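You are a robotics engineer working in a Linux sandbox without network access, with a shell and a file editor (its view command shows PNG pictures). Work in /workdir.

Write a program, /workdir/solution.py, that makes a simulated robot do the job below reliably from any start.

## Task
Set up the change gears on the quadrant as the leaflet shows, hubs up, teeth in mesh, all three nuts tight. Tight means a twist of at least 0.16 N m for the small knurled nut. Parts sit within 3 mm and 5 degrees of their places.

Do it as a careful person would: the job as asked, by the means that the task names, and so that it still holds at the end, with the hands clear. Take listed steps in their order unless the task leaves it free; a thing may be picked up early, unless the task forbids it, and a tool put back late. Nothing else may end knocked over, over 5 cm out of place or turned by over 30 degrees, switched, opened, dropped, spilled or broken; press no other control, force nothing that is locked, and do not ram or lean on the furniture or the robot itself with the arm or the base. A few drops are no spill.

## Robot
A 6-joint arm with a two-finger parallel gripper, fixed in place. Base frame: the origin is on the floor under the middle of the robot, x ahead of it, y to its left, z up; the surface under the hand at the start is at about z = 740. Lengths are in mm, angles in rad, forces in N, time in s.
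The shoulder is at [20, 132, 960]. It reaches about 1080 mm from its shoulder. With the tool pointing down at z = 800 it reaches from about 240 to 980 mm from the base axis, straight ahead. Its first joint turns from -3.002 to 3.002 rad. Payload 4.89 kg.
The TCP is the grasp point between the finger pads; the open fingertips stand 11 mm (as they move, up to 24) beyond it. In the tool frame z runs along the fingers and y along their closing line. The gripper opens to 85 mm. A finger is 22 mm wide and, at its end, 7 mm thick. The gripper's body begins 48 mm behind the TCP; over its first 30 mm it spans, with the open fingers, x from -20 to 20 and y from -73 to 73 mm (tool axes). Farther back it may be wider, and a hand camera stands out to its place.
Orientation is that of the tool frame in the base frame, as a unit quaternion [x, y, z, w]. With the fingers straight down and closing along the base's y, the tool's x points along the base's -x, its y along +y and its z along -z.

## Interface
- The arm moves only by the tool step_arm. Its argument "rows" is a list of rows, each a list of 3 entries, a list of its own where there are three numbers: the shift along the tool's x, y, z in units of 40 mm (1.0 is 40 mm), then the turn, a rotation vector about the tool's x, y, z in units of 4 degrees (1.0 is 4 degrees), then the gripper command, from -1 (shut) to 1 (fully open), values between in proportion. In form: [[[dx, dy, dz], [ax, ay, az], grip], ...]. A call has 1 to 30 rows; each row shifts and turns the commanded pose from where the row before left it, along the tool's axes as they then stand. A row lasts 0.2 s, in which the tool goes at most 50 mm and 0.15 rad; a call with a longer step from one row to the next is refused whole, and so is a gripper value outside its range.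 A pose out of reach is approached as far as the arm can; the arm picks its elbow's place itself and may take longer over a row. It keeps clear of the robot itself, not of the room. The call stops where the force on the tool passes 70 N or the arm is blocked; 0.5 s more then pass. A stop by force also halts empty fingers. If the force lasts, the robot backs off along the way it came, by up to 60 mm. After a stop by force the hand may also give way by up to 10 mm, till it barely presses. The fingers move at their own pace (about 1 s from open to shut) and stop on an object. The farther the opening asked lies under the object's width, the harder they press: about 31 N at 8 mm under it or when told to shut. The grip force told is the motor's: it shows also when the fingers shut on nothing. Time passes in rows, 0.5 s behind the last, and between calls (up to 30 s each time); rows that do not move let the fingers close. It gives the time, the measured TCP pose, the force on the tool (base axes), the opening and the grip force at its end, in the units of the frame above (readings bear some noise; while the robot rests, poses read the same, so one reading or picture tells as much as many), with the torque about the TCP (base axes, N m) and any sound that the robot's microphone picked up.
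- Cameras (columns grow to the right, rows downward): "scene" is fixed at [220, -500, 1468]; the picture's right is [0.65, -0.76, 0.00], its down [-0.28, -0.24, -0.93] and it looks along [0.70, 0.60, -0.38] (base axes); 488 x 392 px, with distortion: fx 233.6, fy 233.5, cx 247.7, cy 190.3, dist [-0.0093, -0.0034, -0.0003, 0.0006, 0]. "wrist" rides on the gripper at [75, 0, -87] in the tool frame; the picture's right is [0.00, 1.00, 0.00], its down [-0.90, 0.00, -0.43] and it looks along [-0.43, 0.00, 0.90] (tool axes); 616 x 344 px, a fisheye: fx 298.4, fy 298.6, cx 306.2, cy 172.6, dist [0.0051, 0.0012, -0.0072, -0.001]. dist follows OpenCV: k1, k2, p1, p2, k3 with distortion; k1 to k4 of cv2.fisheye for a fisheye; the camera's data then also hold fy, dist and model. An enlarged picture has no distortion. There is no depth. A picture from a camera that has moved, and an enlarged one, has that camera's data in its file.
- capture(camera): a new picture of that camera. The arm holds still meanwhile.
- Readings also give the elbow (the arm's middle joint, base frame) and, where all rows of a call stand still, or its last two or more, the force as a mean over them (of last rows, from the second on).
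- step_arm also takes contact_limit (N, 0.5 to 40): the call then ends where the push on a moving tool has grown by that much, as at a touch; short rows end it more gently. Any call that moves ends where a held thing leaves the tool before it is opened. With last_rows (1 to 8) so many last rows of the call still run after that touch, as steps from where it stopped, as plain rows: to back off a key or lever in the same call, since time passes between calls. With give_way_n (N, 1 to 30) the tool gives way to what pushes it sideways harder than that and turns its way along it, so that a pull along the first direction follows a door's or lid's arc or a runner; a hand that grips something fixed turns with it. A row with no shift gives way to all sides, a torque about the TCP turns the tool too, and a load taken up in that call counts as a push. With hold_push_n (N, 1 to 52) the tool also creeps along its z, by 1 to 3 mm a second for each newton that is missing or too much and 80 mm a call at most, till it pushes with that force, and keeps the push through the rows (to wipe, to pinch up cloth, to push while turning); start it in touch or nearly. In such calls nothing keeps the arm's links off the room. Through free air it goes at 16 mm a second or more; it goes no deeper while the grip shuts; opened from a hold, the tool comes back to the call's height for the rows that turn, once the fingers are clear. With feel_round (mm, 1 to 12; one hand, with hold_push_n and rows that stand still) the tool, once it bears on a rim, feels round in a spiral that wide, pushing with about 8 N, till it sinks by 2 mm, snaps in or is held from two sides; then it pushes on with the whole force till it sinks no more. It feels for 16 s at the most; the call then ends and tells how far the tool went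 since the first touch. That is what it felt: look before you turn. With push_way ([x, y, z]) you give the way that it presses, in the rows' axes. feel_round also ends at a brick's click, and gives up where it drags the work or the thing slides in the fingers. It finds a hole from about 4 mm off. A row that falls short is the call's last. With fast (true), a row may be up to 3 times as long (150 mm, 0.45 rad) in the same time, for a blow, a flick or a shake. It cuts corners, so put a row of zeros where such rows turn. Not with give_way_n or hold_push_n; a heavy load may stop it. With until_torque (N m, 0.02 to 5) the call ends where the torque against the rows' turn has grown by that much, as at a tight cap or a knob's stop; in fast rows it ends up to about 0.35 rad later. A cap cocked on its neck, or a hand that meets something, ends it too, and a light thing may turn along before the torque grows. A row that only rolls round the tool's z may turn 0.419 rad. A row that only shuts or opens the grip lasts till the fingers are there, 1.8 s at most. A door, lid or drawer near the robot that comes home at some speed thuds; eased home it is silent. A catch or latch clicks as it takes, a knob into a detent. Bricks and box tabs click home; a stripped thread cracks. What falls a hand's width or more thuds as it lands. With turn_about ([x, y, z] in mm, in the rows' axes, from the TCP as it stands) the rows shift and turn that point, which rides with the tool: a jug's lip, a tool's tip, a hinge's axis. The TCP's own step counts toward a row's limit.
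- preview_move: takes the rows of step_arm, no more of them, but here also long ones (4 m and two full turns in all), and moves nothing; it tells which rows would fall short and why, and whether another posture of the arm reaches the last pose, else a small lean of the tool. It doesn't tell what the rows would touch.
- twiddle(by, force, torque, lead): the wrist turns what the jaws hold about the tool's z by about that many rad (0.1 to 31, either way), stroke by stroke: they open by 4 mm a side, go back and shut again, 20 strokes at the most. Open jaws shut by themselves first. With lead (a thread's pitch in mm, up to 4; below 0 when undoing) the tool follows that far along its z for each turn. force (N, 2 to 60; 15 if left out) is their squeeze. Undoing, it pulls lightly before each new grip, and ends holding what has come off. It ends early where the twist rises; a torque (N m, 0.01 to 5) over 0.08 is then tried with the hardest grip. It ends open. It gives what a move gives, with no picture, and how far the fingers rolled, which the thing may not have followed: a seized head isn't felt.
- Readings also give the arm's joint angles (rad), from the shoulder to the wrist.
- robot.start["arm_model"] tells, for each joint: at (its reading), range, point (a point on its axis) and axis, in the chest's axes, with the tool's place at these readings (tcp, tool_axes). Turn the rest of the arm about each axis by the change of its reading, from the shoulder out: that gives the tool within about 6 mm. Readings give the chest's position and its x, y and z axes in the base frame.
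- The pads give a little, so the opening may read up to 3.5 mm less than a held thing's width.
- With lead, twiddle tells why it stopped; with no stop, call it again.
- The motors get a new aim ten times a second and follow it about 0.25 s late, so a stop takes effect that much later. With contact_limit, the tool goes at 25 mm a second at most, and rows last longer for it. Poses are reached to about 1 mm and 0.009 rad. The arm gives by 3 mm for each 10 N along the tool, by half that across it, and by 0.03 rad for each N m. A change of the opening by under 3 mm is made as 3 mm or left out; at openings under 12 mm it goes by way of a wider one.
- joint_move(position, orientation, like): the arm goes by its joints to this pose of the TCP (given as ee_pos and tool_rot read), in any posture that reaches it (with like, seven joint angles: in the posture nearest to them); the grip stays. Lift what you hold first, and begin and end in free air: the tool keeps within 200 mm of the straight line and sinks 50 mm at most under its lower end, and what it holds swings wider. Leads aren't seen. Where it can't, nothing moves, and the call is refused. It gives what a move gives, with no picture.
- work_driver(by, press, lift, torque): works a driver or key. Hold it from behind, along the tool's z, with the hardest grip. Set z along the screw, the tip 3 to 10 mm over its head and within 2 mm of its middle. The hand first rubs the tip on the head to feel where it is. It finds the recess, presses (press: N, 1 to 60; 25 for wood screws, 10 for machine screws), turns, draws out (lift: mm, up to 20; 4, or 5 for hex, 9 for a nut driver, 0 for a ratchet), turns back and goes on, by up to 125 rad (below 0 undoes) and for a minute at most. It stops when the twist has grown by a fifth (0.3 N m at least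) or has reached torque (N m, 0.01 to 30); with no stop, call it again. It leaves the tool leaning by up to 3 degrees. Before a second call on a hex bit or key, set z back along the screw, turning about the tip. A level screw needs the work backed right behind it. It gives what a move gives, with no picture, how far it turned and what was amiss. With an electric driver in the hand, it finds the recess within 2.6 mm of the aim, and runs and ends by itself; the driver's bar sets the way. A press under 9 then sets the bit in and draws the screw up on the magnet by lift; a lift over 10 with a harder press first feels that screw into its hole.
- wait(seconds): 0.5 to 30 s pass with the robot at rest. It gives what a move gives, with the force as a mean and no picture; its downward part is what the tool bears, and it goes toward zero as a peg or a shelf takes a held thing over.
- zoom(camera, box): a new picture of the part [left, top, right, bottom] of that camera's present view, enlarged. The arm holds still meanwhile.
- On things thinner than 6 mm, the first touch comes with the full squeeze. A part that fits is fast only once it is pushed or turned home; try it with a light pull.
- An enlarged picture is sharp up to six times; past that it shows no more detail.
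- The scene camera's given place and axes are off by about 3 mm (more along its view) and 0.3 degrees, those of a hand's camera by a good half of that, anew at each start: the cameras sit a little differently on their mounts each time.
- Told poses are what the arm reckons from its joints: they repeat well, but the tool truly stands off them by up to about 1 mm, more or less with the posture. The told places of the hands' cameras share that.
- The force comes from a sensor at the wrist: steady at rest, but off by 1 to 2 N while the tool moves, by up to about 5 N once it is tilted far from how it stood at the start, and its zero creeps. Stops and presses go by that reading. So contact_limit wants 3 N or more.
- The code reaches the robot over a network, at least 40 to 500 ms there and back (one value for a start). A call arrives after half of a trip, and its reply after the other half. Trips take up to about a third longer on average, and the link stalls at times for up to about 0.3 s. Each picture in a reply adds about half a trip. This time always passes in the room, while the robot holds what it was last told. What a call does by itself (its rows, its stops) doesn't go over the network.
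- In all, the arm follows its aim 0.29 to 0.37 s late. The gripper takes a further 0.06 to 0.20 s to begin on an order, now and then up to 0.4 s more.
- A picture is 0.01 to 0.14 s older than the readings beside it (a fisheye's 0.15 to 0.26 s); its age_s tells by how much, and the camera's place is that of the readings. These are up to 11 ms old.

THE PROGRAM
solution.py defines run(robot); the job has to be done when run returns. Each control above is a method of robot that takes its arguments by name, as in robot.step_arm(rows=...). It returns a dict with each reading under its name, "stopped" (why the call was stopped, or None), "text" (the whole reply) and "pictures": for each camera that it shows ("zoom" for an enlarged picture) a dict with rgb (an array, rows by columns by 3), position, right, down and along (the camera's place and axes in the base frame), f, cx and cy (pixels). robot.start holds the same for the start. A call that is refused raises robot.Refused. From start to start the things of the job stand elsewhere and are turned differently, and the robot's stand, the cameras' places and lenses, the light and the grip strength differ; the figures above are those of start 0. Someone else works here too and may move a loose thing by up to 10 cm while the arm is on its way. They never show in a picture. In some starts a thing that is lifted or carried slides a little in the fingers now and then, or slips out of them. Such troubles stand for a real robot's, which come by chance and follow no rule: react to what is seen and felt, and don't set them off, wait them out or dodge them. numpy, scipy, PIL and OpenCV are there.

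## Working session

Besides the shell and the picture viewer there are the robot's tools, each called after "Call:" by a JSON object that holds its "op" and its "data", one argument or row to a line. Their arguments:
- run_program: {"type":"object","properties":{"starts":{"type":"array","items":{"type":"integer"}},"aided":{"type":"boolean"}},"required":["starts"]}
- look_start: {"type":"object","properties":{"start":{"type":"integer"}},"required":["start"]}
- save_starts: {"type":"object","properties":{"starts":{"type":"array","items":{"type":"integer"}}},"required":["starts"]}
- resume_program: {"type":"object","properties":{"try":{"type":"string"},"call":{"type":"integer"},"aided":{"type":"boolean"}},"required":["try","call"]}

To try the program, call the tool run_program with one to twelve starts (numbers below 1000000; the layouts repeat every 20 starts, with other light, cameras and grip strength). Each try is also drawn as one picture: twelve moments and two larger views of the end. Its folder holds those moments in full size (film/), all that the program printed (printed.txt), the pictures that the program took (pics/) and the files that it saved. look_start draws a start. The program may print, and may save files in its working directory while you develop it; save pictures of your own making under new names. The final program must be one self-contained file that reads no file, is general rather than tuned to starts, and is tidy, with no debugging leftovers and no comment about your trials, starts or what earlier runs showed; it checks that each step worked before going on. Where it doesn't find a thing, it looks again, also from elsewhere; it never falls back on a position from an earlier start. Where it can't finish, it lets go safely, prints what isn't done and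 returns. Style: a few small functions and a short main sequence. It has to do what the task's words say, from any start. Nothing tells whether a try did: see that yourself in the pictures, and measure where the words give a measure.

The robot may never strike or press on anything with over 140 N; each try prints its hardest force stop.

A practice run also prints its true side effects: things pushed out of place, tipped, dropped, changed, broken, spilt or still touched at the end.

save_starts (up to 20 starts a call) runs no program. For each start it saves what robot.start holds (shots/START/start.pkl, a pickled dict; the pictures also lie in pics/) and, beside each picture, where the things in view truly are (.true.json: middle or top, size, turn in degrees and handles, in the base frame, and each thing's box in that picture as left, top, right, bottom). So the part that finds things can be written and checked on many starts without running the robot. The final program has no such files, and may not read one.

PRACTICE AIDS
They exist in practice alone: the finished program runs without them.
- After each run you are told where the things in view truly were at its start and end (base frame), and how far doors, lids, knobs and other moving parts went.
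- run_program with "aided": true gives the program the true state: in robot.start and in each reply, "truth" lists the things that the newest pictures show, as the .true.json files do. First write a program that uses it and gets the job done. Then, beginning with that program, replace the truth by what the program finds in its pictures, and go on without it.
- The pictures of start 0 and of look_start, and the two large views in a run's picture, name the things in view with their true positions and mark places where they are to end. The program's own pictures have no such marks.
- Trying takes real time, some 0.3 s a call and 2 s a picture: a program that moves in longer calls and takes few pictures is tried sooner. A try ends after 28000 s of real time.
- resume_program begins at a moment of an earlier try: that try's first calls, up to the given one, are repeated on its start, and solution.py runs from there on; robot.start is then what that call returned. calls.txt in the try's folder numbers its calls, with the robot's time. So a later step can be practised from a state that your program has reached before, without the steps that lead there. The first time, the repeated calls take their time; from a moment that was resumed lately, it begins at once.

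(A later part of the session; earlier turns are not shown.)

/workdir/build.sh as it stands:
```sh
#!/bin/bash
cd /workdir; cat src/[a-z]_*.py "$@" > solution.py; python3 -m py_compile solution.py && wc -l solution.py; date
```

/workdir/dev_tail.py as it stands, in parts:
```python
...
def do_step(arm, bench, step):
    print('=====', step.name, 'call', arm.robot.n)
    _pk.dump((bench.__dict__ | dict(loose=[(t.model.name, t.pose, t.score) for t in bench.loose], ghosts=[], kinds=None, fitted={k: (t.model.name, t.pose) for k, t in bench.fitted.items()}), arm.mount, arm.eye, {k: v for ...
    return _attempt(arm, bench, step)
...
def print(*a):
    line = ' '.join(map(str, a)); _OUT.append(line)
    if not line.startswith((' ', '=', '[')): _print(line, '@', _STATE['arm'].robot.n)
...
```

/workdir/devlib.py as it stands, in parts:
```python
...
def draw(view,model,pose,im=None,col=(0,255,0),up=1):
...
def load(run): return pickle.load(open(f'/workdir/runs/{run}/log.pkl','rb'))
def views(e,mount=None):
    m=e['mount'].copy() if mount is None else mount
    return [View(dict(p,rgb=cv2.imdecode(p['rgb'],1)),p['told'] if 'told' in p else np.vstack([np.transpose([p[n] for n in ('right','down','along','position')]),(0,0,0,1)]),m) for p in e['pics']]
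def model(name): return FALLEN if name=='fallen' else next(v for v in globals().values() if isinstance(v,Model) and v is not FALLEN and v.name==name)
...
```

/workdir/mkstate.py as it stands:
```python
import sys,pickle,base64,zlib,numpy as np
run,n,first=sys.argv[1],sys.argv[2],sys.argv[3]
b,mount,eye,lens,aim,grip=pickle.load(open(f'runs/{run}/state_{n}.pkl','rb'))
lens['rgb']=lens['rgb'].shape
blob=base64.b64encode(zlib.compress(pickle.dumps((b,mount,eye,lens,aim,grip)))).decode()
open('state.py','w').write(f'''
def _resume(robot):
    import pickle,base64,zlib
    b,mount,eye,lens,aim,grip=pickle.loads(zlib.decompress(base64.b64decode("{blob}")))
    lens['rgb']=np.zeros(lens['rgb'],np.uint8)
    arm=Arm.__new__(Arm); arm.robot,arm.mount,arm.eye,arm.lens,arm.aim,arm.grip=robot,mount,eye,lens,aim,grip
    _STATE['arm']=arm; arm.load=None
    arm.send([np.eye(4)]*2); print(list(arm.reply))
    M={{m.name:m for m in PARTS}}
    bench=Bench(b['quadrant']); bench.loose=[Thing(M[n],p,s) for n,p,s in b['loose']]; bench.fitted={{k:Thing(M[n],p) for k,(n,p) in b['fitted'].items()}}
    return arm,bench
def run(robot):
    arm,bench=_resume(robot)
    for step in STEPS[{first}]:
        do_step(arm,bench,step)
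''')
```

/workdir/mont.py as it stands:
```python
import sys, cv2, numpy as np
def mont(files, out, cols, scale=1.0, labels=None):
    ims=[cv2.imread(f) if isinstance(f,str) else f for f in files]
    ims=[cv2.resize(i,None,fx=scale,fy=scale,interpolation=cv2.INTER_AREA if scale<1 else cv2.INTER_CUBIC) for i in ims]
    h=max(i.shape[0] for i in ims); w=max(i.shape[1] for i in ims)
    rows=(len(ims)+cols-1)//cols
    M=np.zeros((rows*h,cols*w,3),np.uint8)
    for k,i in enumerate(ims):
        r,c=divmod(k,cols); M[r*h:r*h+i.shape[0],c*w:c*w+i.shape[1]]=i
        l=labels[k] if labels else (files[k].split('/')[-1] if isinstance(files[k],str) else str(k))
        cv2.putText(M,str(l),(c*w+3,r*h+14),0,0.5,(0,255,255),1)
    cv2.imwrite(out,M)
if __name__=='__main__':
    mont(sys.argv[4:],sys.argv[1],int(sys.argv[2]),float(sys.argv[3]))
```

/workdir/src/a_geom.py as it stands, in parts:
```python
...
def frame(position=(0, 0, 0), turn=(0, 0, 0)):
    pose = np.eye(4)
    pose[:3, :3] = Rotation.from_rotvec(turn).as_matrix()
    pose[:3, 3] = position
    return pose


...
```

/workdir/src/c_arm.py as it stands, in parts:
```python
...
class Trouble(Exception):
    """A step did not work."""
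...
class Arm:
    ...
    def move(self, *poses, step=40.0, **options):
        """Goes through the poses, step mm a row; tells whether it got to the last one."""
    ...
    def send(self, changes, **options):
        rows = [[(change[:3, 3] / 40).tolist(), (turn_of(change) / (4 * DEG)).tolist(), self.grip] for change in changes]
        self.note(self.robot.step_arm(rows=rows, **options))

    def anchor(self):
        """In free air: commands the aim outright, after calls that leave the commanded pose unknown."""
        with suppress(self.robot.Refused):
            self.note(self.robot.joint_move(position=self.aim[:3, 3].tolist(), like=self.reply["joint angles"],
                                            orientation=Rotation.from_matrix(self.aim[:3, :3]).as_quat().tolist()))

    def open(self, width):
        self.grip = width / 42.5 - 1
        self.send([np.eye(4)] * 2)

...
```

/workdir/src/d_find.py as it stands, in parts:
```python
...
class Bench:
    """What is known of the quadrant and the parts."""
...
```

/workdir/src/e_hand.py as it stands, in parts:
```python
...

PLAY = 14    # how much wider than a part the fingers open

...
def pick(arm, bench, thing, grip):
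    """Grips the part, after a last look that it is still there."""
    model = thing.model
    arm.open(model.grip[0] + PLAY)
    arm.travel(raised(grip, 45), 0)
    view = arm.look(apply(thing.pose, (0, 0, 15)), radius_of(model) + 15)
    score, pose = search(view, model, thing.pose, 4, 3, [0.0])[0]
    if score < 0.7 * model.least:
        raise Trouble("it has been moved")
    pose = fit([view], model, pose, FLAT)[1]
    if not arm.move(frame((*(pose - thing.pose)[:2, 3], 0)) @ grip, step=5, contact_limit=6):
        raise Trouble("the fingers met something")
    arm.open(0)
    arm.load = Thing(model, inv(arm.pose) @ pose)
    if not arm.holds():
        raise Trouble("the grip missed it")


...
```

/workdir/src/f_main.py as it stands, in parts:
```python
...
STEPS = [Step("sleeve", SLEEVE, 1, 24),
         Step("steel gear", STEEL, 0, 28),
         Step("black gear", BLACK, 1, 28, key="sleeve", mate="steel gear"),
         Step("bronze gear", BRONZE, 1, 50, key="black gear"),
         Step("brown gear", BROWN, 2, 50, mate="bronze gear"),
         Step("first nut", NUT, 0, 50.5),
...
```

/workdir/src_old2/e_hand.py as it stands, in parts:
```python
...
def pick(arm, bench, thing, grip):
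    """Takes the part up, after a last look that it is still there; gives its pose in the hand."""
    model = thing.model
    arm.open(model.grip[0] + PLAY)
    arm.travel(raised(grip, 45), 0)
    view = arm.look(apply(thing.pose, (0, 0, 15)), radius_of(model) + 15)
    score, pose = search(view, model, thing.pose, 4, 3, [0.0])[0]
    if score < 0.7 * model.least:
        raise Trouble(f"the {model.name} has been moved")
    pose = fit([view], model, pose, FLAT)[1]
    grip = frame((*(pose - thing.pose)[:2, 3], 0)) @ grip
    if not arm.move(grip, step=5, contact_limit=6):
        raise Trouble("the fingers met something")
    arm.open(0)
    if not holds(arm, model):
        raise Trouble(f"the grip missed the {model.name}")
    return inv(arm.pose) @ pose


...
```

Call:
{"op": "run_program", "data": {
  "starts": [100,101,102,103,104,105,106,107,108,109,110,111],
  "aided": true
}}

```text
start 100: the program ran to its end; ended at 489 s after 211 calls; force stops 0; side effects: gear nut c on the floor; picture: runs/016_start100/film.png
truly, at the start (base frame, mm): keyed sleeve middle [557.0, 531.0, 764.0], turned -141.0 degrees; bright steel gear middle [748.0, 425.0, 751.0], turned -160.0 degrees; black keyed gear middle [697.0, 169.0, 751.0], turned 24.0 degrees; bronze keyed gear middle [548.0, 142.0, 751.0], turned 32.0 degrees; brown fibre gear middle [441.0, 611.0, 751.0], turned -63.0 degrees; small knurled nut middle [474.0, 113.0, 746.0], turned -73.0 degrees; small knurled nut middle [699.0, 31.0, 746.0], turned -20.0 degrees; small knurled nut middle [651.0, 39.0, 746.0], turned 99.0 degrees
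truly, at the end (base frame, mm): keyed sleeve middle [590.0, 310.0, 788.0], turned -153.0 degrees; bright steel gear middle [570.0, 367.0, 779.0], turned -145.0 degrees; black keyed gear middle [590.0, 310.0, 779.0], turned -156.0 degrees; bronze keyed gear middle [590.0, 310.0, 801.0], turned -156.0 degrees; brown fibre gear middle [572.0, 252.0, 801.0], turned -87.0 degrees; small knurled nut middle [474.0, 113.0, 746.0], turned -73.0 degrees; small knurled nut middle [699.0, 31.0, 746.0], turned -20.0 degrees; leaflet middle [914.0, 287.0, 873.0], turned -91.0 degrees
steel gear: it has been moved @ 80
drop first nut r 47 state 207 [([198.0, -116.0, 6.0], 0)] @ 211
DONE @ 211
cpu 70 @ 211

start 101: the program ran to its end; ended at 560 s after 285 calls; force stops 0; side effects: gear nut b on the floor; picture: runs/016_start101/film.png
truly, at the start (base frame, mm): keyed sleeve middle [821.0, -408.0, 764.0], turned 4.0 degrees; bright steel gear middle [859.0, -203.0, 751.0], turned 82.0 degrees; black keyed gear middle [576.0, -212.0, 751.0], turned 24.0 degrees; bronze keyed gear middle [1066.0, -161.0, 751.0], turned 135.0 degrees; brown fibre gear middle [874.0, 38.0, 751.0], turned -26.0 degrees; small knurled nut middle [717.0, -429.0, 746.0], turned -143.0 degrees; small knurled nut middle [644.0, -272.0, 746.0], turned -148.0 degrees; small knurled nut middle [564.0, -401.0, 746.0], turned -55.0 degrees
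truly, at the end (base frame, mm): keyed sleeve middle [707.0, -340.0, 788.0], turned -19.0 degrees; bright steel gear middle [733.0, -285.0, 779.0], turned 50.0 degrees; black keyed gear middle [707.0, -340.0, 779.0], turned -21.0 degrees; bronze keyed gear middle [707.0, -340.0, 801.0], turned -21.0 degrees; brown fibre gear middle [653.0, -367.0, 801.0], turned -78.0 degrees; small knurled nut middle [759.0, -467.0, 746.0], turned -144.0 degrees; small knurled nut middle [564.0, -401.0, 746.0], turned -55.0 degrees; leaflet middle [880.0, -608.0, 873.0], turned -132.0 degrees
bronze gear: the arm was stopped on its way @ 129
brown gear: it has been moved @ 187
drop third nut r 26 state 239 [([54.0, 127.0, 5.0], 0), ([-3.0, -93.0, 5.0], 0), ([145.0, -58.0, 5.0], 0)] @ 243
drop third nut r 69 state 260 [([54.0, 127.0, 5.0], 0), ([-32.0, -67.0, 5.0], 0), ([145.0, -58.0, 5.0], 0)] @ 264
drop third nut r 28 state 281 [([54.0, 127.0, 5.0], 0), ([145.0, -58.0, 5.0], 0)] @ 285
DONE @ 285
cpu 72 @ 285

start 102: the program ran to its end; ended at 245 s after 109 calls; force stops 0; side effects: none; picture: runs/016_start102/film.png
truly, at the start (base frame, mm): keyed sleeve middle [527.0, -490.0, 764.0], turned -33.0 degrees; bright steel gear middle [726.0, -287.0, 751.0], turned 134.0 degrees; black keyed gear middle [518.0, -645.0, 751.0], turned -41.0 degrees; bronze keyed gear middle [894.0, -347.0, 751.0], turned -95.0 degrees; brown fibre gear middle [908.0, -206.0, 751.0], turned 18.0 degrees; small knurled nut middle [545.0, -335.0, 746.0], turned 156.0 degrees; small knurled nut middle [582.0, -386.0, 746.0], turned -119.0 degrees; small knurled nut middle [452.0, -546.0, 746.0], turned 117.0 degrees
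truly, at the end (base frame, mm): 
drop black gear r 43 state 105 [([162.0, -29.0, 15.0], 176)] @ 109
DONE @ 109
cpu 38 @ 109

start 103: the program ran to its end; ended at 584 s after 240 calls; force stops 0; side effects: none; picture: runs/016_start103/film.png
truly, at the start (base frame, mm): keyed sleeve middle [1003.0, -226.0, 764.0], turned 25.0 degrees; bright steel gear middle [940.0, -87.0, 751.0], turned 157.0 degrees; black keyed gear middle [620.0, -447.0, 751.0], turned -81.0 degrees; bronze keyed gear middle [853.0, -149.0, 751.0], turned -54.0 degrees; brown fibre gear middle [603.0, -136.0, 751.0], turned -83.0 degrees; small knurled nut middle [530.0, -550.0, 746.0], turned -177.0 degrees; small knurled nut middle [529.0, -412.0, 746.0], turned 115.0 degrees; small knurled nut middle [785.0, -333.0, 746.0], turned -63.0 degrees
truly, at the end (base frame, mm): keyed sleeve middle [672.0, -304.0, 788.0], turned -17.0 degrees; bright steel gear middle [697.0, -250.0, 779.0], turned 116.0 degrees; black keyed gear middle [671.0, -304.0, 779.0], turned -16.0 degrees; bronze keyed gear middle [709.0, -378.0, 751.0], turned -21.0 degrees; brown fibre gear middle [603.0, -136.0, 751.0], turned -83.0 degrees; small knurled nut middle [530.0, -550.0, 746.0], turned -177.0 degrees; small knurled nut middle [529.0, -412.0, 746.0], turned 115.0 degrees; small knurled nut middle [806.0, -338.0, 746.0], turned -73.0 degrees; leaflet middle [868.0, -519.0, 873.0], turned -139.0 degrees
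drop bronze gear r 37 state 152 [([-115.0, 133.0, 12.0], 0)] @ 156
drop bronze gear r 12 state 174 [([17.0, 137.0, 12.0], 0)] @ 178
drop bronze gear r 20 state 204 [([60.0, 145.0, 12.0], 0)] @ 208
drop bronze gear r 48 state 234 [([25.0, 79.0, 11.0], 0)] @ 238
DONE @ 240
cpu 84 @ 240

start 104: the program ran to its end; ended at 120 s after 44 calls; force stops 0; side effects: none; picture: runs/016_start104/film.png
truly, at the start (base frame, mm): keyed sleeve middle [730.0, -135.0, 764.0], turned -170.0 degrees; bright steel gear middle [631.0, -289.0, 751.0], turned 31.0 degrees; black keyed gear middle [459.0, -427.0, 751.0], turned 102.0 degrees; bronze keyed gear middle [869.0, -238.0, 751.0], turned -50.0 degrees; brown fibre gear middle [823.0, -85.0, 751.0], turned 89.0 degrees; small knurled nut middle [656.0, -216.0, 746.0], turned -156.0 degrees; small knurled nut middle [678.0, -443.0, 746.0], turned 9.0 degrees; small knurled nut middle [660.0, -682.0, 746.0], turned 128.0 degrees
truly, at the end (base frame, mm): keyed sleeve middle [673.0, -113.0, 764.0], turned -171.0 degrees; bright steel gear middle [631.0, -289.0, 751.0], turned 31.0 degrees; black keyed gear middle [459.0, -427.0, 751.0], turned 102.0 degrees; bronze keyed gear middle [869.0, -238.0, 751.0], turned -50.0 degrees; brown fibre gear middle [823.0, -85.0, 751.0], turned 89.0 degrees; small knurled nut middle [656.0, -216.0, 746.0], turned -156.0 degrees; small knurled nut middle [678.0, -443.0, 746.0], turned 9.0 degrees; small knurled nut middle [660.0, -682.0, 746.0], turned 128.0 degrees; leaflet middle [934.0, -511.0, 873.0], turned -131.0 degrees
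FAILED Trouble('it has been moved') @ 44
cpu 34 @ 44

start 105: the program ran to its end; ended at 306 s after 122 calls; force stops 0; side effects: none; picture: runs/016_start105/film.png
truly, at the start (base frame, mm): keyed sleeve middle [535.0, -204.0, 764.0], turned 115.0 degrees; bright steel gear middle [790.0, -411.0, 751.0], turned -95.0 degrees; black keyed gear middle [484.0, -537.0, 751.0], turned -10.0 degrees; bronze keyed gear middle [639.0, -204.0, 751.0], turned -71.0 degrees; brown fibre gear middle [955.0, -229.0, 751.0], turned 149.0 degrees; small knurled nut middle [557.0, -405.0, 746.0], turned 152.0 degrees; small knurled nut middle [647.0, -483.0, 746.0], turned 99.0 degrees; small knurled nut middle [747.0, -482.0, 746.0], turned -119.0 degrees
truly, at the end (base frame, mm): keyed sleeve middle [707.0, -340.0, 788.0], turned 120.0 degrees; bright steel gear middle [795.0, -179.0, 751.0], turned -31.0 degrees; black keyed gear middle [484.0, -537.0, 751.0], turned -10.0 degrees; bronze keyed gear middle [639.0, -204.0, 751.0], turned -71.0 degrees; brown fibre gear middle [955.0, -229.0, 751.0], turned 149.0 degrees; small knurled nut middle [557.0, -405.0, 746.0], turned 152.0 degrees; small knurled nut middle [647.0, -483.0, 746.0], turned 99.0 degrees; small knurled nut middle [747.0, -482.0, 746.0], turned -119.0 degrees
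drop steel gear r 34 state 87 [([-63.0, 168.0, 12.0], 0)] @ 91
FAILED Trouble('the arm was stopped on its way') @ 122
cpu 50 @ 122

start 106: the program ran to its end; ended at 425 s after 215 calls; force stops 0; side effects: none; picture: runs/016_start106/film.png
truly, at the start (base frame, mm): keyed sleeve middle [647.0, 408.0, 764.0], turned 14.0 degrees; bright steel gear middle [579.0, 411.0, 751.0], turned -92.0 degrees; black keyed gear middle [777.0, -27.0, 751.0], turned -177.0 degrees; bronze keyed gear middle [758.0, 345.0, 751.0], turned -117.0 degrees; brown fibre gear middle [678.0, 495.0, 751.0], turned -178.0 degrees; small knurled nut middle [722.0, 279.0, 746.0], turned 23.0 degrees; small knurled nut middle [508.0, -17.0, 746.0], turned -105.0 degrees; small knurled nut middle [785.0, 116.0, 746.0], turned -159.0 degrees
truly, at the end (base frame, mm): keyed sleeve middle [640.0, 210.0, 788.0], turned 3.0 degrees; bright steel gear middle [619.0, 267.0, 779.0], turned -130.0 degrees; black keyed gear middle [640.0, 210.0, 779.0], turned 5.0 degrees; bronze keyed gear middle [640.0, 210.0, 801.0], turned 5.0 degrees; brown fibre gear middle [622.0, 153.0, 801.0], turned 137.0 degrees; small knurled nut middle [785.0, 269.0, 746.0], turned 37.0 degrees; small knurled nut middle [508.0, -17.0, 746.0], turned -105.0 degrees; small knurled nut middle [686.0, 172.0, 751.0], turned -87.0 degrees; leaflet middle [962.0, 247.0, 873.0], turned -91.0 degrees
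drop second nut r 45 state 189 [([-58.0, 145.0, 6.0], 0), ([95.0, 145.0, 6.0], 0)] @ 193
drop second nut r 17 state 211 [([-58.0, 145.0, 6.0], 0), ([39.0, 46.0, 11.0], 148)] @ 215
DONE @ 215
cpu 53 @ 215

start 107: the program ran to its end; ended at 427 s after 189 calls; force stops 0; side effects: none; picture: runs/016_start107/film.png
truly, at the start (base frame, mm): keyed sleeve middle [539.0, -217.0, 764.0], turned 87.0 degrees; bright steel gear middle [722.0, -311.0, 751.0], turned 43.0 degrees; black keyed gear middle [614.0, -500.0, 751.0], turned -164.0 degrees; bronze keyed gear middle [757.0, -420.0, 751.0], turned 125.0 degrees; brown fibre gear middle [957.0, -131.0, 751.0], turned 118.0 degrees; small knurled nut middle [584.0, -245.0, 746.0], turned -55.0 degrees; small knurled nut middle [461.0, -571.0, 746.0], turned -156.0 degrees; small knurled nut middle [512.0, -696.0, 746.0], turned 33.0 degrees
truly, at the end (base frame, mm): 
drop second nut r 63 state 185 [([-51.0, -67.0, 104.0], 0)] @ 189
DONE @ 189
cpu 49 @ 189

start 108: the program ran to its end; ended at 383 s after 173 calls; force stops 0; side effects: none; picture: runs/016_start108/film.png
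truly, at the start (base frame, mm): keyed sleeve middle [586.0, -156.0, 764.0], turned -148.0 degrees; bright steel gear middle [859.0, -228.0, 751.0], turned -37.0 degrees; black keyed gear middle [665.0, -519.0, 751.0], turned -5.0 degrees; bronze keyed gear middle [978.0, -189.0, 751.0], turned -122.0 degrees; brown fibre gear middle [841.0, -360.0, 751.0], turned -94.0 degrees; small knurled nut middle [506.0, -504.0, 746.0], turned 179.0 degrees; small knurled nut middle [572.0, -287.0, 746.0], turned -54.0 degrees; small knurled nut middle [534.0, -578.0, 746.0], turned 30.0 degrees
truly, at the end (base frame, mm): keyed sleeve middle [707.0, -340.0, 788.0], turned 169.0 degrees; bright steel gear middle [809.0, -208.0, 751.0], turned 148.0 degrees; black keyed gear middle [665.0, -519.0, 751.0], turned -5.0 degrees; bronze keyed gear middle [978.0, -189.0, 751.0], turned -122.0 degrees; brown fibre gear middle [841.0, -360.0, 751.0], turned -94.0 degrees; small knurled nut middle [506.0, -504.0, 746.0], turned 179.0 degrees; small knurled nut middle [572.0, -287.0, 746.0], turned -54.0 degrees; small knurled nut middle [534.0, -578.0, 746.0], turned 30.0 degrees; leaflet middle [931.0, -566.0, 873.0], turned -130.0 degrees
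sleeve: the arm was stopped on its way @ 53
drop steel gear r 43 state 104 [([-192.0, -1.0, 11.0], 0)] @ 108
drop steel gear r 69 state 125 [([-144.0, -8.0, 11.0], 0)] @ 129
drop steel gear r 30 state 146 [([-137.0, -18.0, 11.0], 0)] @ 150
drop steel gear r 54 state 167 [([-165.0, -20.0, 11.0], 0)] @ 171
DONE @ 173
cpu 88 @ 173

start 109: the program ran to its end; ended at 485 s after 220 calls; force stops 0; side effects: none; picture: runs/016_start109/film.png
truly, at the start (base frame, mm): keyed sleeve middle [486.0, -141.0, 764.0], turned -134.0 degrees; bright steel gear middle [771.0, -339.0, 751.0], turned 24.0 degrees; black keyed gear middle [570.0, -527.0, 751.0], turned 45.0 degrees; bronze keyed gear middle [623.0, -7.0, 751.0], turned -135.0 degrees; brown fibre gear middle [925.0, -147.0, 751.0], turned 62.0 degrees; small knurled nut middle [634.0, -475.0, 746.0], turned -42.0 degrees; small knurled nut middle [370.0, -430.0, 746.0], turned -111.0 degrees; small knurled nut middle [419.0, -527.0, 746.0], turned -173.0 degrees
truly, at the end (base frame, mm): keyed sleeve middle [637.0, -339.0, 788.0], turned 163.0 degrees; bright steel gear middle [662.0, -285.0, 779.0], turned -4.0 degrees; black keyed gear middle [637.0, -339.0, 779.0], turned 165.0 degrees; bronze keyed gear middle [636.0, -339.0, 801.0], turned 165.0 degrees; brown fibre gear middle [506.0, -267.0, 751.0], turned 106.0 degrees; small knurled nut middle [634.0, -475.0, 746.0], turned -42.0 degrees; small knurled nut middle [370.0, -430.0, 746.0], turned -111.0 degrees; small knurled nut middle [419.0, -527.0, 746.0], turned -173.0 degrees; gear grease tin middle [566.0, -919.0, 775.0], turned -35.0 degrees
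steel gear: the grip missed it @ 76
drop brown gear r 13 state 178 [([41.0, -143.0, 10.0], 180)] @ 182
FAILED Trouble('the brown gear was not found') @ 220
cpu 94 @ 220

start 110: the program ran to its end; ended at 448 s after 205 calls; force stops 0; side effects: none; picture: runs/016_start110/film.png
truly, at the start (base frame, mm): keyed sleeve middle [554.0, -297.0, 764.0], turned 30.0 degrees; bright steel gear middle [782.0, -413.0, 751.0], turned -107.0 degrees; black keyed gear middle [727.0, -513.0, 751.0], turned 75.0 degrees; bronze keyed gear middle [905.0, -309.0, 751.0], turned 123.0 degrees; brown fibre gear middle [785.0, -157.0, 751.0], turned -104.0 degrees; small knurled nut middle [825.0, -352.0, 746.0], turned 9.0 degrees; small knurled nut middle [556.0, -465.0, 746.0], turned -177.0 degrees; small knurled nut middle [450.0, -643.0, 746.0], turned -96.0 degrees
truly, at the end (base frame, mm): keyed sleeve middle [672.0, -375.0, 788.0], turned -22.0 degrees; bright steel gear middle [697.0, -320.0, 779.0], turned -127.0 degrees; black keyed gear middle [672.0, -375.0, 779.0], turned -23.0 degrees; bronze keyed gear middle [671.0, -372.0, 819.0], turned -24.0 degrees; brown fibre gear middle [785.0, -157.0, 751.0], turned -104.0 degrees; small knurled nut middle [825.0, -352.0, 746.0], turned 9.0 degrees; small knurled nut middle [556.0, -465.0, 746.0], turned -177.0 degrees; small knurled nut middle [450.0, -643.0, 746.0], turned -96.0 degrees; leaflet middle [859.0, -648.0, 873.0], turned -137.0 degrees
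drop bronze gear r 51 state 139 [([-112.0, 192.0, 11.0], 0)] @ 143
drop bronze gear r 68 state 180 [([-56.0, -72.0, 11.0], 0)] @ 184
drop bronze gear r 11 state 201 [([-1.0, -2.0, 79.0], 19)] @ 205
DONE @ 205
cpu 66 @ 205

start 111: the program ran to its end; ended at 390 s after 172 calls; force stops 0; side effects: none; picture: runs/016_start111/film.png
truly, at the start (base frame, mm): keyed sleeve middle [500.0, 187.0, 764.0], turned 37.0 degrees; bright steel gear middle [750.0, 186.0, 751.0], turned -163.0 degrees; black keyed gear middle [556.0, -177.0, 751.0], turned 99.0 degrees; bronze keyed gear middle [515.0, 547.0, 751.0], turned -131.0 degrees; brown fibre gear middle [817.0, 491.0, 751.0], turned 177.0 degrees; small knurled nut middle [573.0, -69.0, 746.0], turned -73.0 degrees; small knurled nut middle [773.0, 85.0, 746.0], turned -26.0 degrees; small knurled nut middle [457.0, 116.0, 746.0], turned -59.0 degrees; leaflet middle [909.0, 124.0, 873.0], turned -91.0 degrees
truly, at the end (base frame, mm): keyed sleeve middle [640.0, 210.0, 788.0], turned 31.0 degrees; bright steel gear middle [619.0, 267.0, 779.0], turned -175.0 degrees; black keyed gear middle [640.0, 210.0, 779.0], turned 35.0 degrees; bronze keyed gear middle [640.0, 210.0, 801.0], turned 35.0 degrees; brown fibre gear middle [690.0, 191.0, 779.0], turned 119.0 degrees; small knurled nut middle [573.0, -69.0, 746.0], turned -73.0 degrees; small knurled nut middle [773.0, 85.0, 746.0], turned -26.0 degrees; small knurled nut middle [457.0, 116.0, 746.0], turned -59.0 degrees; leaflet middle [909.0, 124.0, 873.0], turned -91.0 degrees
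drop brown gear r 15 state 168 [([20.0, 50.0, 39.0], 51)] @ 172
DONE @ 172
cpu 57 @ 172
```

```bash
cd /workdir; f(){ awk -v a=$2 -v b=$3 '/^ \[[0-9]+\]/{n=substr($1,2)+0} n>=a&&n<=b' runs/016_start$1/out.txt | cut -c1-200; }; echo == 101; f 101 128 133; echo == 105; f 105 120 123 | head -6; echo == 108; f 108 51 75; echo == 109; f 109 70 80; echo == 107; f 107 176 190
```

```text
== 101
 [128] t262.3 step_arm {} p[1059.9, -159.5, 777.6] F[-2.5, -1.0, -0.3] M[0.13, -0.31, 0.13] w30.1 g27.7 
 [129] t264.0 step_arm {} p[999.3, -151.3, 811.3] F[-1.8, -1.1, -0.8] M[0.11, -0.27, 0.11] w0.0 g22.7 stopped in row 6: the held thing left the tool; the commanded pose is now the measured one
bronze gear: the arm was stopped on its way
 [132] t268.2 joint_move {} p[1000.1, -151.5, 862.0] F[-2.6, -0.8, -1.2] M[0.07, -0.39, 0.11] w12.1 g0.1 
  search black gear [0.59] [ 708. -339.  769.]
  fit#36 black gear 0.73 [ 707.95 -339.45  769.26] yaw -0.8 tilt 0.0 
  fit#37 black gear 0.78 [ 707.8  -339.26  769.41] yaw -0.8 tilt 0.1 
  fit#38 black gear 0.85 [ 708.02 -339.54  769.22] yaw -0.9 tilt 0.0 
   key -20.8 2 1.72 0.86 [-21.0]
  search bronze gear [0.72] [1055. -159.  741.]
  search bronze gear [0.73] [1055. -159.  741.]
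  fit#39 bronze gear 0.80 [1055.05 -158.9   741.62] yaw -45.2 tilt 0.1 
  fit#40 bronze gear 0.81 [1055.07 -158.92  741.65] yaw -45.3 tilt 0.1 
  fit#41 bronze gear 0.81 [1054.99 -158.9   741.67] yaw -45.1 tilt 0.1 
   key 134.8 2 1.66 0.27 [135.0]
  search bronze gear [0.72] [1054. -159.  742.]
  fit#42 bronze gear 0.87 [1054.08 -159.22  741.63] yaw 134.6 tilt 0.1 
== 105
 [120] t302.2 step_arm {'contact_limit': 6} p[795.4, -180.0, 777.0] F[0.7, 0.0, 1.0] M[0.0, 0.1, 0.02] w44.4 g0.0 
 [121] t304.1 step_arm {} p[795.3, -180.0, 777.1] F[-0.2, 0.3, 1.6] M[0.0, 0.06, 0.02] w29.6 g31.1 
 [122] t305.7 step_arm {} p[791.9, -185.9, 811.0] F[0.5, 0.6, 0.4] M[-0.09, 0.07, -0.01] w0.0 g8.6 stopped in row 5: the held thing left the tool; the commanded pose is now the measured one
Traceback (most recent call last):
  File "solution.py", line 964, in run
    try: _run(_Spy(robot)); print('DONE')
== 108
 [51] t130.4 step_arm {'contact_limit': 6} p[584.8, -155.3, 786.5] F[-1.1, -0.3, -0.3] M[0.05, -0.15, -0.01] w32.0 g0.0 
 [52] t132.4 step_arm {} p[584.8, -155.2, 786.5] F[-1.0, 0.0, -0.2] M[0.03, -0.12, 0.0] w17.9 g20.7 
 [53] t134.2 step_arm {} p[622.3, -211.9, 820.8] F[-0.6, -0.4, 0.0] M[0.03, -0.07, -0.02] w0.0 g16.6 stopped in row 6: the held thing left the tool; the commanded pose is now the measured one
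sleeve: the arm was stopped on its way
 [56] t138.6 joint_move {} p[622.4, -212.0, 871.0] F[-0.6, 0.3, -0.7] M[-0.05, -0.07, -0.03] w12.1 g0.0 
  search sleeve [0.9, 0.23, 0.07] [ 596. -167.  740.]
  search sleeve [0.95] [ 595. -167.  740.]
  fit#15 sleeve 0.71 [ 595.09 -167.26  740.88] yaw -45.0 tilt 0.0 
  fit#16 sleeve 0.68 [ 595.28 -167.13  740.83] yaw -45.0 tilt 0.0 
  fit#17 sleeve 0.72 [ 595.02 -167.32  740.84] yaw -45.0 tilt 0.0 
   key -129.0 2 1.71 0.65 [-129.0]
  search sleeve [0.81] [ 595. -167.  741.]
  fit#18 sleeve 0.85 [ 594.89 -167.45  740.79] yaw -129.0 tilt 0.0 
 [68] t170.0 step_arm {'contact_limit': 6} p[595.6, -167.7, 786.1] F[-0.9, -0.5, 0.1] M[0.08, -0.09, 0.0] w32.0 g0.1 
 [69] t171.6 step_arm {} p[595.4, -167.7, 785.1] F[-0.4, -0.6, -0.5] M[0.11, -0.01, 0.0] w17.9 g20.8 
 [70] t174.4 step_arm {} p[642.7, -239.9, 818.4] F[-0.3, -0.3, -1.7] M[0.04, -0.04, 0.0] w17.9 g20.8 
 [71] t178.3 step_arm {} p[707.3, -339.5, 882.8] F[-0.3, 0.5, -1.8] M[-0.07, -0.03, -0.01] w17.9 g20.4 
  search sleeve [0.67] [ 706. -339.  838.]
  search sleeve [0.63] [ 708. -340.  836.]
  search sleeve [0.49] [ 709. -340.  833.]
  search sleeve [0.47] [ 711. -342.  831.]
  fit#19 sleeve 0.79 [ 707.46 -339.41  837.13] yaw 165.3 tilt 0.8 
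   in hand [-0.02  0.05 45.67] moved [-0.35 -0.35  1.35] [-0.05 -0.73 -0.  ]
 [73] t179.9 step_arm {'contact_limit': 8} p[707.1, -339.6, 875.3] F[0.0, -0.2, -0.6] M[0.03, 0.02, -0.01] w17.9 g21.0 
 [74] t181.2 step_arm {'contact_limit': 8} p[707.5, -339.1, 867.9] F[-0.3, -0.4, -1.1] M[0.05, -0.03, -0.01] w17.9 g20.8 
 [75] t182.3 step_arm {'contact_limit': 8} p[707.6, -338.9, 864.4] F[-0.4, -0.2, -1.5] M[0.02, -0.04, -0.01] w17.9 g20.7 
== 109
 [75] t169.3 step_arm {'contact_limit': 6} p[770.7, -339.1, 776.5] F[-0.2, 0.3, 1.0] M[-0.04, -0.03, 0.01] w43.9 g0.1 
 [76] t171.0 step_arm {} p[770.7, -339.1, 776.5] F[0.0, 0.2, 1.3] M[-0.02, 0.01, 0.01] w0.0 g34.0 
steel gear: the grip missed it
 [79] t175.4 joint_move {} p[770.7, -339.2, 826.4] F[-0.5, 0.6, 0.0] M[-0.07, -0.07, -0.02] w11.9 g0.1 
  search steel gear [0.53] [ 777. -243.  740.]
  search steel gear [0.67] [ 775. -243.  740.]
  fit#22 steel gear 0.61 [ 775.62 -242.98  740.64] yaw -39.9 tilt 0.0 
  search steel gear [0.74] [ 775. -243.  741.]
  fit#23 steel gear 0.79 [ 775.46 -243.13  740.54] yaw -39.8 tilt 0.0 
== 107
 [178] t406.0 step_arm {'contact_limit': 6} p[583.7, -244.7, 766.5] F[0.5, 0.3, 0.5] M[-0.05, 0.04, 0.02] w40.0 g0.2 
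 [179] t407.8 step_arm {} p[583.7, -244.7, 766.8] F[0.3, 0.2, 0.6] M[-0.05, 0.03, 0.02] w26.0 g26.9 
 [180] t410.6 step_arm {} p[586.0, -262.6, 864.1] F[1.0, 0.2, -0.8] M[-0.03, 0.14, 0.0] w26.0 g26.4 
 [181] t412.4 step_arm {} p[590.0, -292.6, 864.7] F[-0.4, 0.7, -0.9] M[-0.09, -0.05, 0.02] w26.0 g26.7 
 [185] t419.5 joint_move {} p[597.8, -352.0, 914.5] F[0.9, 0.0, -0.5] M[0.01, 0.12, 0.01] w52.0 g0.1 
drop second nut r 63 state 185 [([-51.0, -67.0, 104.0], 0)]
DONE
cpu 49
```

```bash
cd /workdir; python3 - <<'E'
s=open('mkstate.py').read()
s=s.replace("arm.send([np.eye(4)]*2); print(list(arm.reply))","arm.grip=robot.start['gripper_width']/42.5-1 if robot.start['gripper_width']<84 else 1.0; arm.send([np.eye(4)]*2); arm.aim=arm.pose; arm.anchor()")
s=s.replace("""    for step in STEPS[{first}]:
        do_step(arm,bench,step)""","""    for step in STEPS[{first}]:
        do_step(arm,bench,step)
def _raise_once(f):
    done=[]
    def g(*a):
        if not done: done.append(1); raise Trouble('resumed')
        return f(*a)
    return g
fit_part,fit_nut=_raise_once(fit_part),_raise_once(fit_nut)""")
s=s.replace("bench=Bench(b['quadrant']);","bench=Bench(b['quadrant']);")
open('mkstate.py','w').write(s)
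E
python3 mkstate.py 014_start61 39 "0:1"; ./build.sh state.py dev_tail.py
```

```text
988 solution.py
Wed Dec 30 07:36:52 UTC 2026
```

Call:
{"op": "resume_program", "data": {
  "try": "014_start61",
  "call": 52
}}

```text
start 61: the program ran to its end; ended at 345 s after 82 calls; force stops 0; side effects: none; picture: runs/017_start61/film.png
truly, at the start (base frame, mm): keyed sleeve middle [821.0, -408.0, 764.0], turned 4.0 degrees; bright steel gear middle [859.0, -203.0, 751.0], turned 82.0 degrees; black keyed gear middle [576.0, -212.0, 751.0], turned 24.0 degrees; bronze keyed gear middle [1066.0, -161.0, 751.0], turned 135.0 degrees; brown fibre gear middle [874.0, 38.0, 751.0], turned -26.0 degrees; small knurled nut middle [717.0, -429.0, 746.0], turned -143.0 degrees; small knurled nut middle [644.0, -272.0, 746.0], turned -148.0 degrees; small knurled nut middle [564.0, -401.0, 746.0], turned -55.0 degrees
truly, at the end (base frame, mm): keyed sleeve middle [773.0, -361.0, 752.0], turned -67.0 degrees; bright steel gear middle [859.0, -203.0, 751.0], turned 82.0 degrees; black keyed gear middle [576.0, -212.0, 751.0], turned 24.0 degrees; bronze keyed gear middle [1066.0, -161.0, 751.0], turned 135.0 degrees; brown fibre gear middle [874.0, 38.0, 751.0], turned -26.0 degrees; small knurled nut middle [717.0, -429.0, 746.0], turned -143.0 degrees; small knurled nut middle [644.0, -272.0, 746.0], turned -148.0 degrees; small knurled nut middle [564.0, -401.0, 746.0], turned -55.0 degrees; leaflet middle [880.0, -608.0, 873.0], turned -132.0 degrees
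sleeve: resumed @ 2
sleeve: the fingers met something @ 17
sleeve: the fingers met something @ 32
sleeve: the fingers met something @ 47
sleeve: the fingers met something @ 62
sleeve: the fingers met something @ 77
FAILED Trouble('the sleeve could not be fitted') @ 82
cpu 55 @ 82
```

```bash
cd /workdir; sed -n 1,24p runs/017_start61/out.txt | cut -c1-200; cat > t6.py <<'E'
from devlib import *
L=load(sys.argv[1]); ims=[]
for k in map(int,sys.argv[3:]):
    e=L[k]
    for v in views(e): ims.append(draw(v,model(e['model']),e['pose']))
mont(ims,'v/a.png',int(sys.argv[2]),0.7)
E
python3 t6.py 017_start61 3 1 2
```

```text
 [2] t142.6 joint_move {} p[793.5, -391.6, 870.7] F[0.2, -0.3, 0.1] M[0.04, 0.02, 0.0] w32.1 g0.0 
===== sleeve call 2
sleeve: resumed
 [5] t147.5 joint_move {} p[793.4, -391.5, 920.8] F[0.7, 0.0, -0.3] M[0.0, 0.09, 0.0] w44.1 g0.1 
  search sleeve [0.74] [ 769. -362.  740.]
  search sleeve [0.78] [ 767. -361.  740.]
  fit#1 sleeve 0.39 [ 767.59 -360.52  740.17] yaw -163.6 tilt 0.1 
  search sleeve [0.49] [ 768. -363.  740.]
  fit#2 sleeve 0.52 [ 768.5  -362.89  740.14] yaw -163.5 tilt 0.1 
 [17] t182.0 step_arm {'contact_limit': 6} p[768.5, -362.7, 769.1] F[0.4, -0.8, 1.3] M[0.12, 0.04, 0.02] w31.5 g0.1 stopped in row 10: TOUCH
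sleeve: the fingers met something
 [20] t187.0 joint_move {} p[768.1, -362.6, 819.7] F[0.3, -0.2, -0.4] M[0.04, 0.04, 0.0] w43.5 g0.1 
  search sleeve [0.74] [ 768. -362.  740.]
  search sleeve [0.75] [ 768. -363.  740.]
  fit#4 sleeve 0.44 [ 768.08 -363.33  740.34] yaw -163.7 tilt 0.1 
  search sleeve [0.52] [ 768. -363.  740.]
  fit#5 sleeve 0.55 [ 768.07 -362.74  740.31] yaw -163.4 tilt 0.1 
 [32] t220.0 step_arm {'contact_limit': 6} p[768.0, -362.3, 769.3] F[0.5, 0.5, 2.1] M[-0.09, -0.03, 0.01] w31.5 g0.0 stopped in row 10: TOUCH
sleeve: the fingers met something
 [35] t225.0 joint_move {} p[768.0, -362.5, 819.1] F[0.6, 0.4, 0.8] M[-0.04, 0.07, 0.0] w43.5 g0.0 
  search sleeve [0.74] [ 768. -362.  740.]
  search sleeve [0.76] [ 767. -360.  740.]
  fit#7 sleeve 0.37 [ 767.16 -358.92  740.15] yaw -163.6 tilt 0.0 
  search sleeve [0.5] [ 768. -363.  740.]
```

View /workdir/v/a.png

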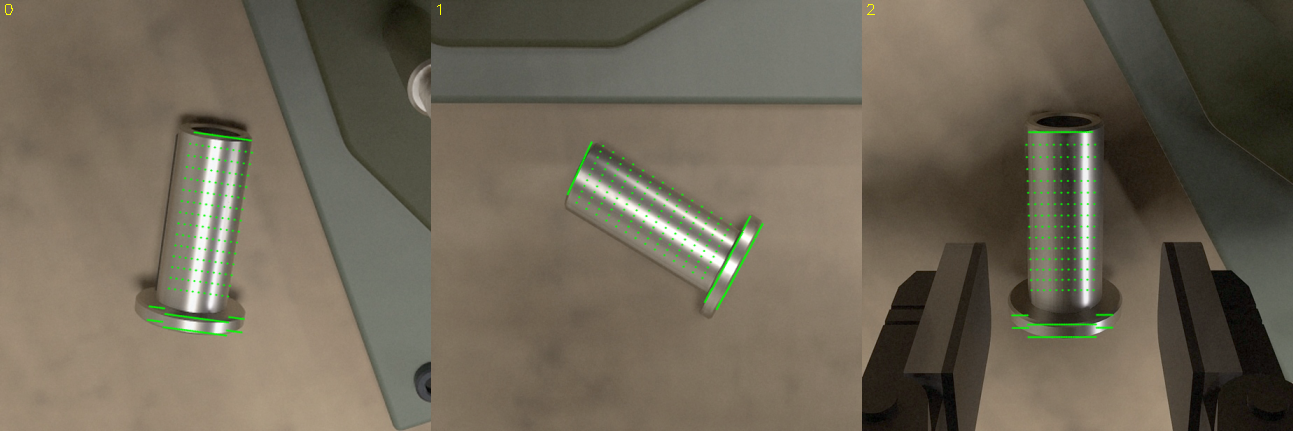

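```bash
cd /workdir; python3 - <<'E'
def sub(f,a,b):
    s=open(f).read(); assert s.count(a)==1,(f,a,s.count(a)); open(f,'w').write(s.replace(a,b))
e='src/e_hand.py'
sub(e,'PLAY = 14 ','PLAY = 11 ')
sub(e,'''    if not arm.move(frame((*(pose - thing.pose)[:2, 3], 0)) @ grip, step=5, contact_limit=6):
        raise Trouble("the fingers met something")
''','''    grip = frame((*(pose - thing.pose)[:2, 3], 0)) @ grip
    arm.move(grip, step=5, contact_limit=6)
    if norm((arm.pose - grip)[:3, 3]) > (model.edges[:, 2].max() - model.grip[1]) / 2:
        raise Trouble("the fingers met something")
''')
E
./build.sh state.py dev_tail.py
```

```text
990 solution.py
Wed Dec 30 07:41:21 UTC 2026
```

Call:
{"op": "resume_program", "data": {
  "try": "014_start61",
  "call": 52
}}

```text
start 61: the program ran to its end; ended at 289 s after 61 calls; force stops 0; side effects: none; picture: runs/018_start61/film.png
truly, at the start (base frame, mm): keyed sleeve middle [821.0, -408.0, 764.0], turned 4.0 degrees; bright steel gear middle [859.0, -203.0, 751.0], turned 82.0 degrees; black keyed gear middle [576.0, -212.0, 751.0], turned 24.0 degrees; bronze keyed gear middle [1066.0, -161.0, 751.0], turned 135.0 degrees; brown fibre gear middle [874.0, 38.0, 751.0], turned -26.0 degrees; small knurled nut middle [717.0, -429.0, 746.0], turned -143.0 degrees; small knurled nut middle [644.0, -272.0, 746.0], turned -148.0 degrees; small knurled nut middle [564.0, -401.0, 746.0], turned -55.0 degrees
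truly, at the end (base frame, mm): keyed sleeve middle [707.0, -340.0, 788.0], turned -61.0 degrees; bright steel gear middle [859.0, -203.0, 751.0], turned 82.0 degrees; black keyed gear middle [576.0, -212.0, 751.0], turned 24.0 degrees; small knurled nut middle [717.0, -429.0, 746.0], turned -143.0 degrees; small knurled nut middle [644.0, -272.0, 746.0], turned -148.0 degrees; small knurled nut middle [564.0, -401.0, 746.0], turned -55.0 degrees; leaflet middle [880.0, -608.0, 873.0], turned -132.0 degrees
sleeve: resumed @ 2
DONE @ 61
cpu 14 @ 61
```

```bash
cd /workdir; sed -n 5,42p runs/018_start61/out.txt | cut -c1-160; ls runs/018_start61/film; sed -n 14,40p runs/018_start61/calls.txt | tr '\n' ';'
```

```text
  search sleeve [0.75] [ 768. -362.  740.]
  search sleeve [0.75] [ 768. -363.  740.]
  fit#1 sleeve 0.42 [ 768.44 -363.48  740.18] yaw -164.0 tilt 0.0 
  search sleeve [0.49] [ 768. -363.  740.]
  fit#2 sleeve 0.53 [ 768.4  -362.97  740.17] yaw -163.3 tilt 0.0 
 [17] t182.1 step_arm {'contact_limit': 6} p[767.9, -362.7, 769.5] F[0.5, -0.2, 1.1] M[0.06, 0.04, 0.01] w28.8 g0.4 stopped in row 10: TOUCH
 [18] t183.8 step_arm {} p[767.8, -362.7, 769.6] F[-0.1, -0.4, 0.9] M[0.04, 0.01, 0.0] w18.0 g25.1 
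 [19] t189.4 step_arm {} p[670.4, -162.5, 804.1] F[0.4, 0.3, 0.4] M[-0.05, 0.06, 0.02] w18.0 g23.9 
 [20] t194.3 step_arm {'contact_limit': 5} p[670.7, -162.7, 769.7] F[0.5, 0.4, 0.5] M[-0.06, 0.08, 0.01] w18.0 g25.0 stopped in row 20: TOUCH
 [23] t199.4 joint_move {} p[671.1, -163.0, 820.0] F[0.4, 0.2, 0.3] M[-0.02, 0.05, 0.01] w30.0 g0.0 
  search sleeve [0.53] [ 670. -163.  740.]
  fit#3 sleeve 0.46 [ 670.23 -163.01  740.19] yaw -117.4 tilt 0.0 
 [27] t211.0 step_arm {'contact_limit': 6} p[663.0, -177.9, 764.6] F[1.3, -1.2, 0.7] M[-0.07, 0.07, 0.24] w30.0 g0.0 
 [28] t212.7 step_arm {} p[663.0, -177.9, 764.6] F[1.7, -1.2, 1.1] M[-0.09, 0.06, 0.23] w18.0 g24.7 
 [29] t217.2 step_arm {} p[696.2, -132.7, 821.7] F[-1.1, -0.9, -0.1] M[0.19, -0.13, -0.02] w18.0 g24.8 
 [30] t222.3 step_arm {'contact_limit': 5} p[695.9, -133.2, 786.2] F[-1.3, 0.0, 0.4] M[0.07, -0.15, 0.04] w18.0 g25.3 stopped in row 21: TOUCH
 [33] t227.1 joint_move {} p[696.3, -132.4, 835.7] F[-1.4, -0.2, 0.4] M[0.09, -0.18, 0.04] w30.3 g0.1 
  search sleeve [0.87, 0.23, 0.07] [ 690. -145.  740.]
  search sleeve [0.9] [ 690. -146.  740.]
  fit#4 sleeve 0.56 [ 689.84 -145.01  740.59] yaw -117.4 tilt 0.0 
  fit#5 sleeve 0.64 [ 689.89 -144.91  740.54] yaw -117.4 tilt 0.0 
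  fit#6 sleeve 0.79 [ 689.71 -145.72  740.58] yaw -117.4 tilt 0.1 
   key -75.4 2 1.36 0.8 []
  search sleeve [0.8] [ 689. -146.  741.]
  fit#7 sleeve 0.85 [ 688.96 -145.62  740.69] yaw -75.4 tilt 0.0 
 [41] t246.3 step_arm {'contact_limit': 6} p[689.4, -145.7, 785.7] F[0.4, -0.1, 1.5] M[0.02, 0.04, 0.02] w28.8 g0.0 
 [42] t248.0 step_arm {} p[689.4, -145.7, 785.9] F[0.6, 0.2, 1.7] M[0.0, 0.04, 0.01] w18.0 g24.8 
 [43] t250.6 step_arm {} p[693.5, -191.2, 820.0] F[0.1, 0.2, 0.1] M[-0.03, 0.01, 0.01] w18.0 g24.1 
 [44] t254.6 step_arm {} p[707.4, -339.2, 883.8] F[0.6, 0.1, 0.1] M[-0.01, 0.08, 0.02] w18.0 g24.6 
  search sleeve [0.69] [ 707. -339.  839.]
  search sleeve [0.48] [ 709. -340.  836.]
  search sleeve [0.38] [ 710. -341.  834.]
  search sleeve [0.31] [ 711. -342.  831.]
  fit#8 sleeve 0.82 [ 707.02 -338.85  838.86] yaw -60.2 tilt 0.0 
   in hand [ 0.6  -0.01 44.94] moved [ 0.2   0.35 -0.27] [-0.01  0.02 -0.  ]
 [46] t257.1 step_arm {'contact_limit': 8} p[707.6, -339.5, 874.8] F[0.2, 0.5, 0.9] M[-0.06, 0.02, 0.01] w18.0 g25.1 
 [47] t258.7 step_arm {'contact_limit': 8} p[706.8, -340.0, 868.5] F[0.8, -0.3, 0.6] M[0.05, 0.12, 0.01] w18.0 g24.8 
 [48] t260.0 step_arm {'contact_limit': 8} p[707.1, -340.4, 864.6] F[0.2, 0.6, 0.5] M[-0.08, 0.01, 0.02] w18.0 g24.2 
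00_139s.png
01_148s.png
02_163s.png
03_171s.png
04_182s.png
05_194s.png
06_222s.png
07_237s.png
08_251s.png
09_266s.png
10_283s.png
11_289s.png
14 40.4 s step_arm;15 40.7 s zoom;16 43.0 s step_arm;17 43.4 s zoom;18 48.2 s step_arm;19 48.5 s zoom;20 50.8 s step_arm;21 51.2 s zoom;22 53.5 s step_arm;23 53.9 s zoom;24 57.4 s step_arm;25 62.1 s step_arm;26 64.9 s step_arm;27 66.7 s step_arm;28 70.3 s step_arm;29 70.7 s zoom;30 77.7 s step_arm;31 78.0 s zoom;32 85.7 s step_arm;33 86.0 s zoom;34 93.0 s step_arm;35 93.3 s zoom;36 102.1 s step_arm;37 102.4 s zoom;38 109.2 s step_arm;39 109.5 s zoom;40 117.1 s step_arm;
```

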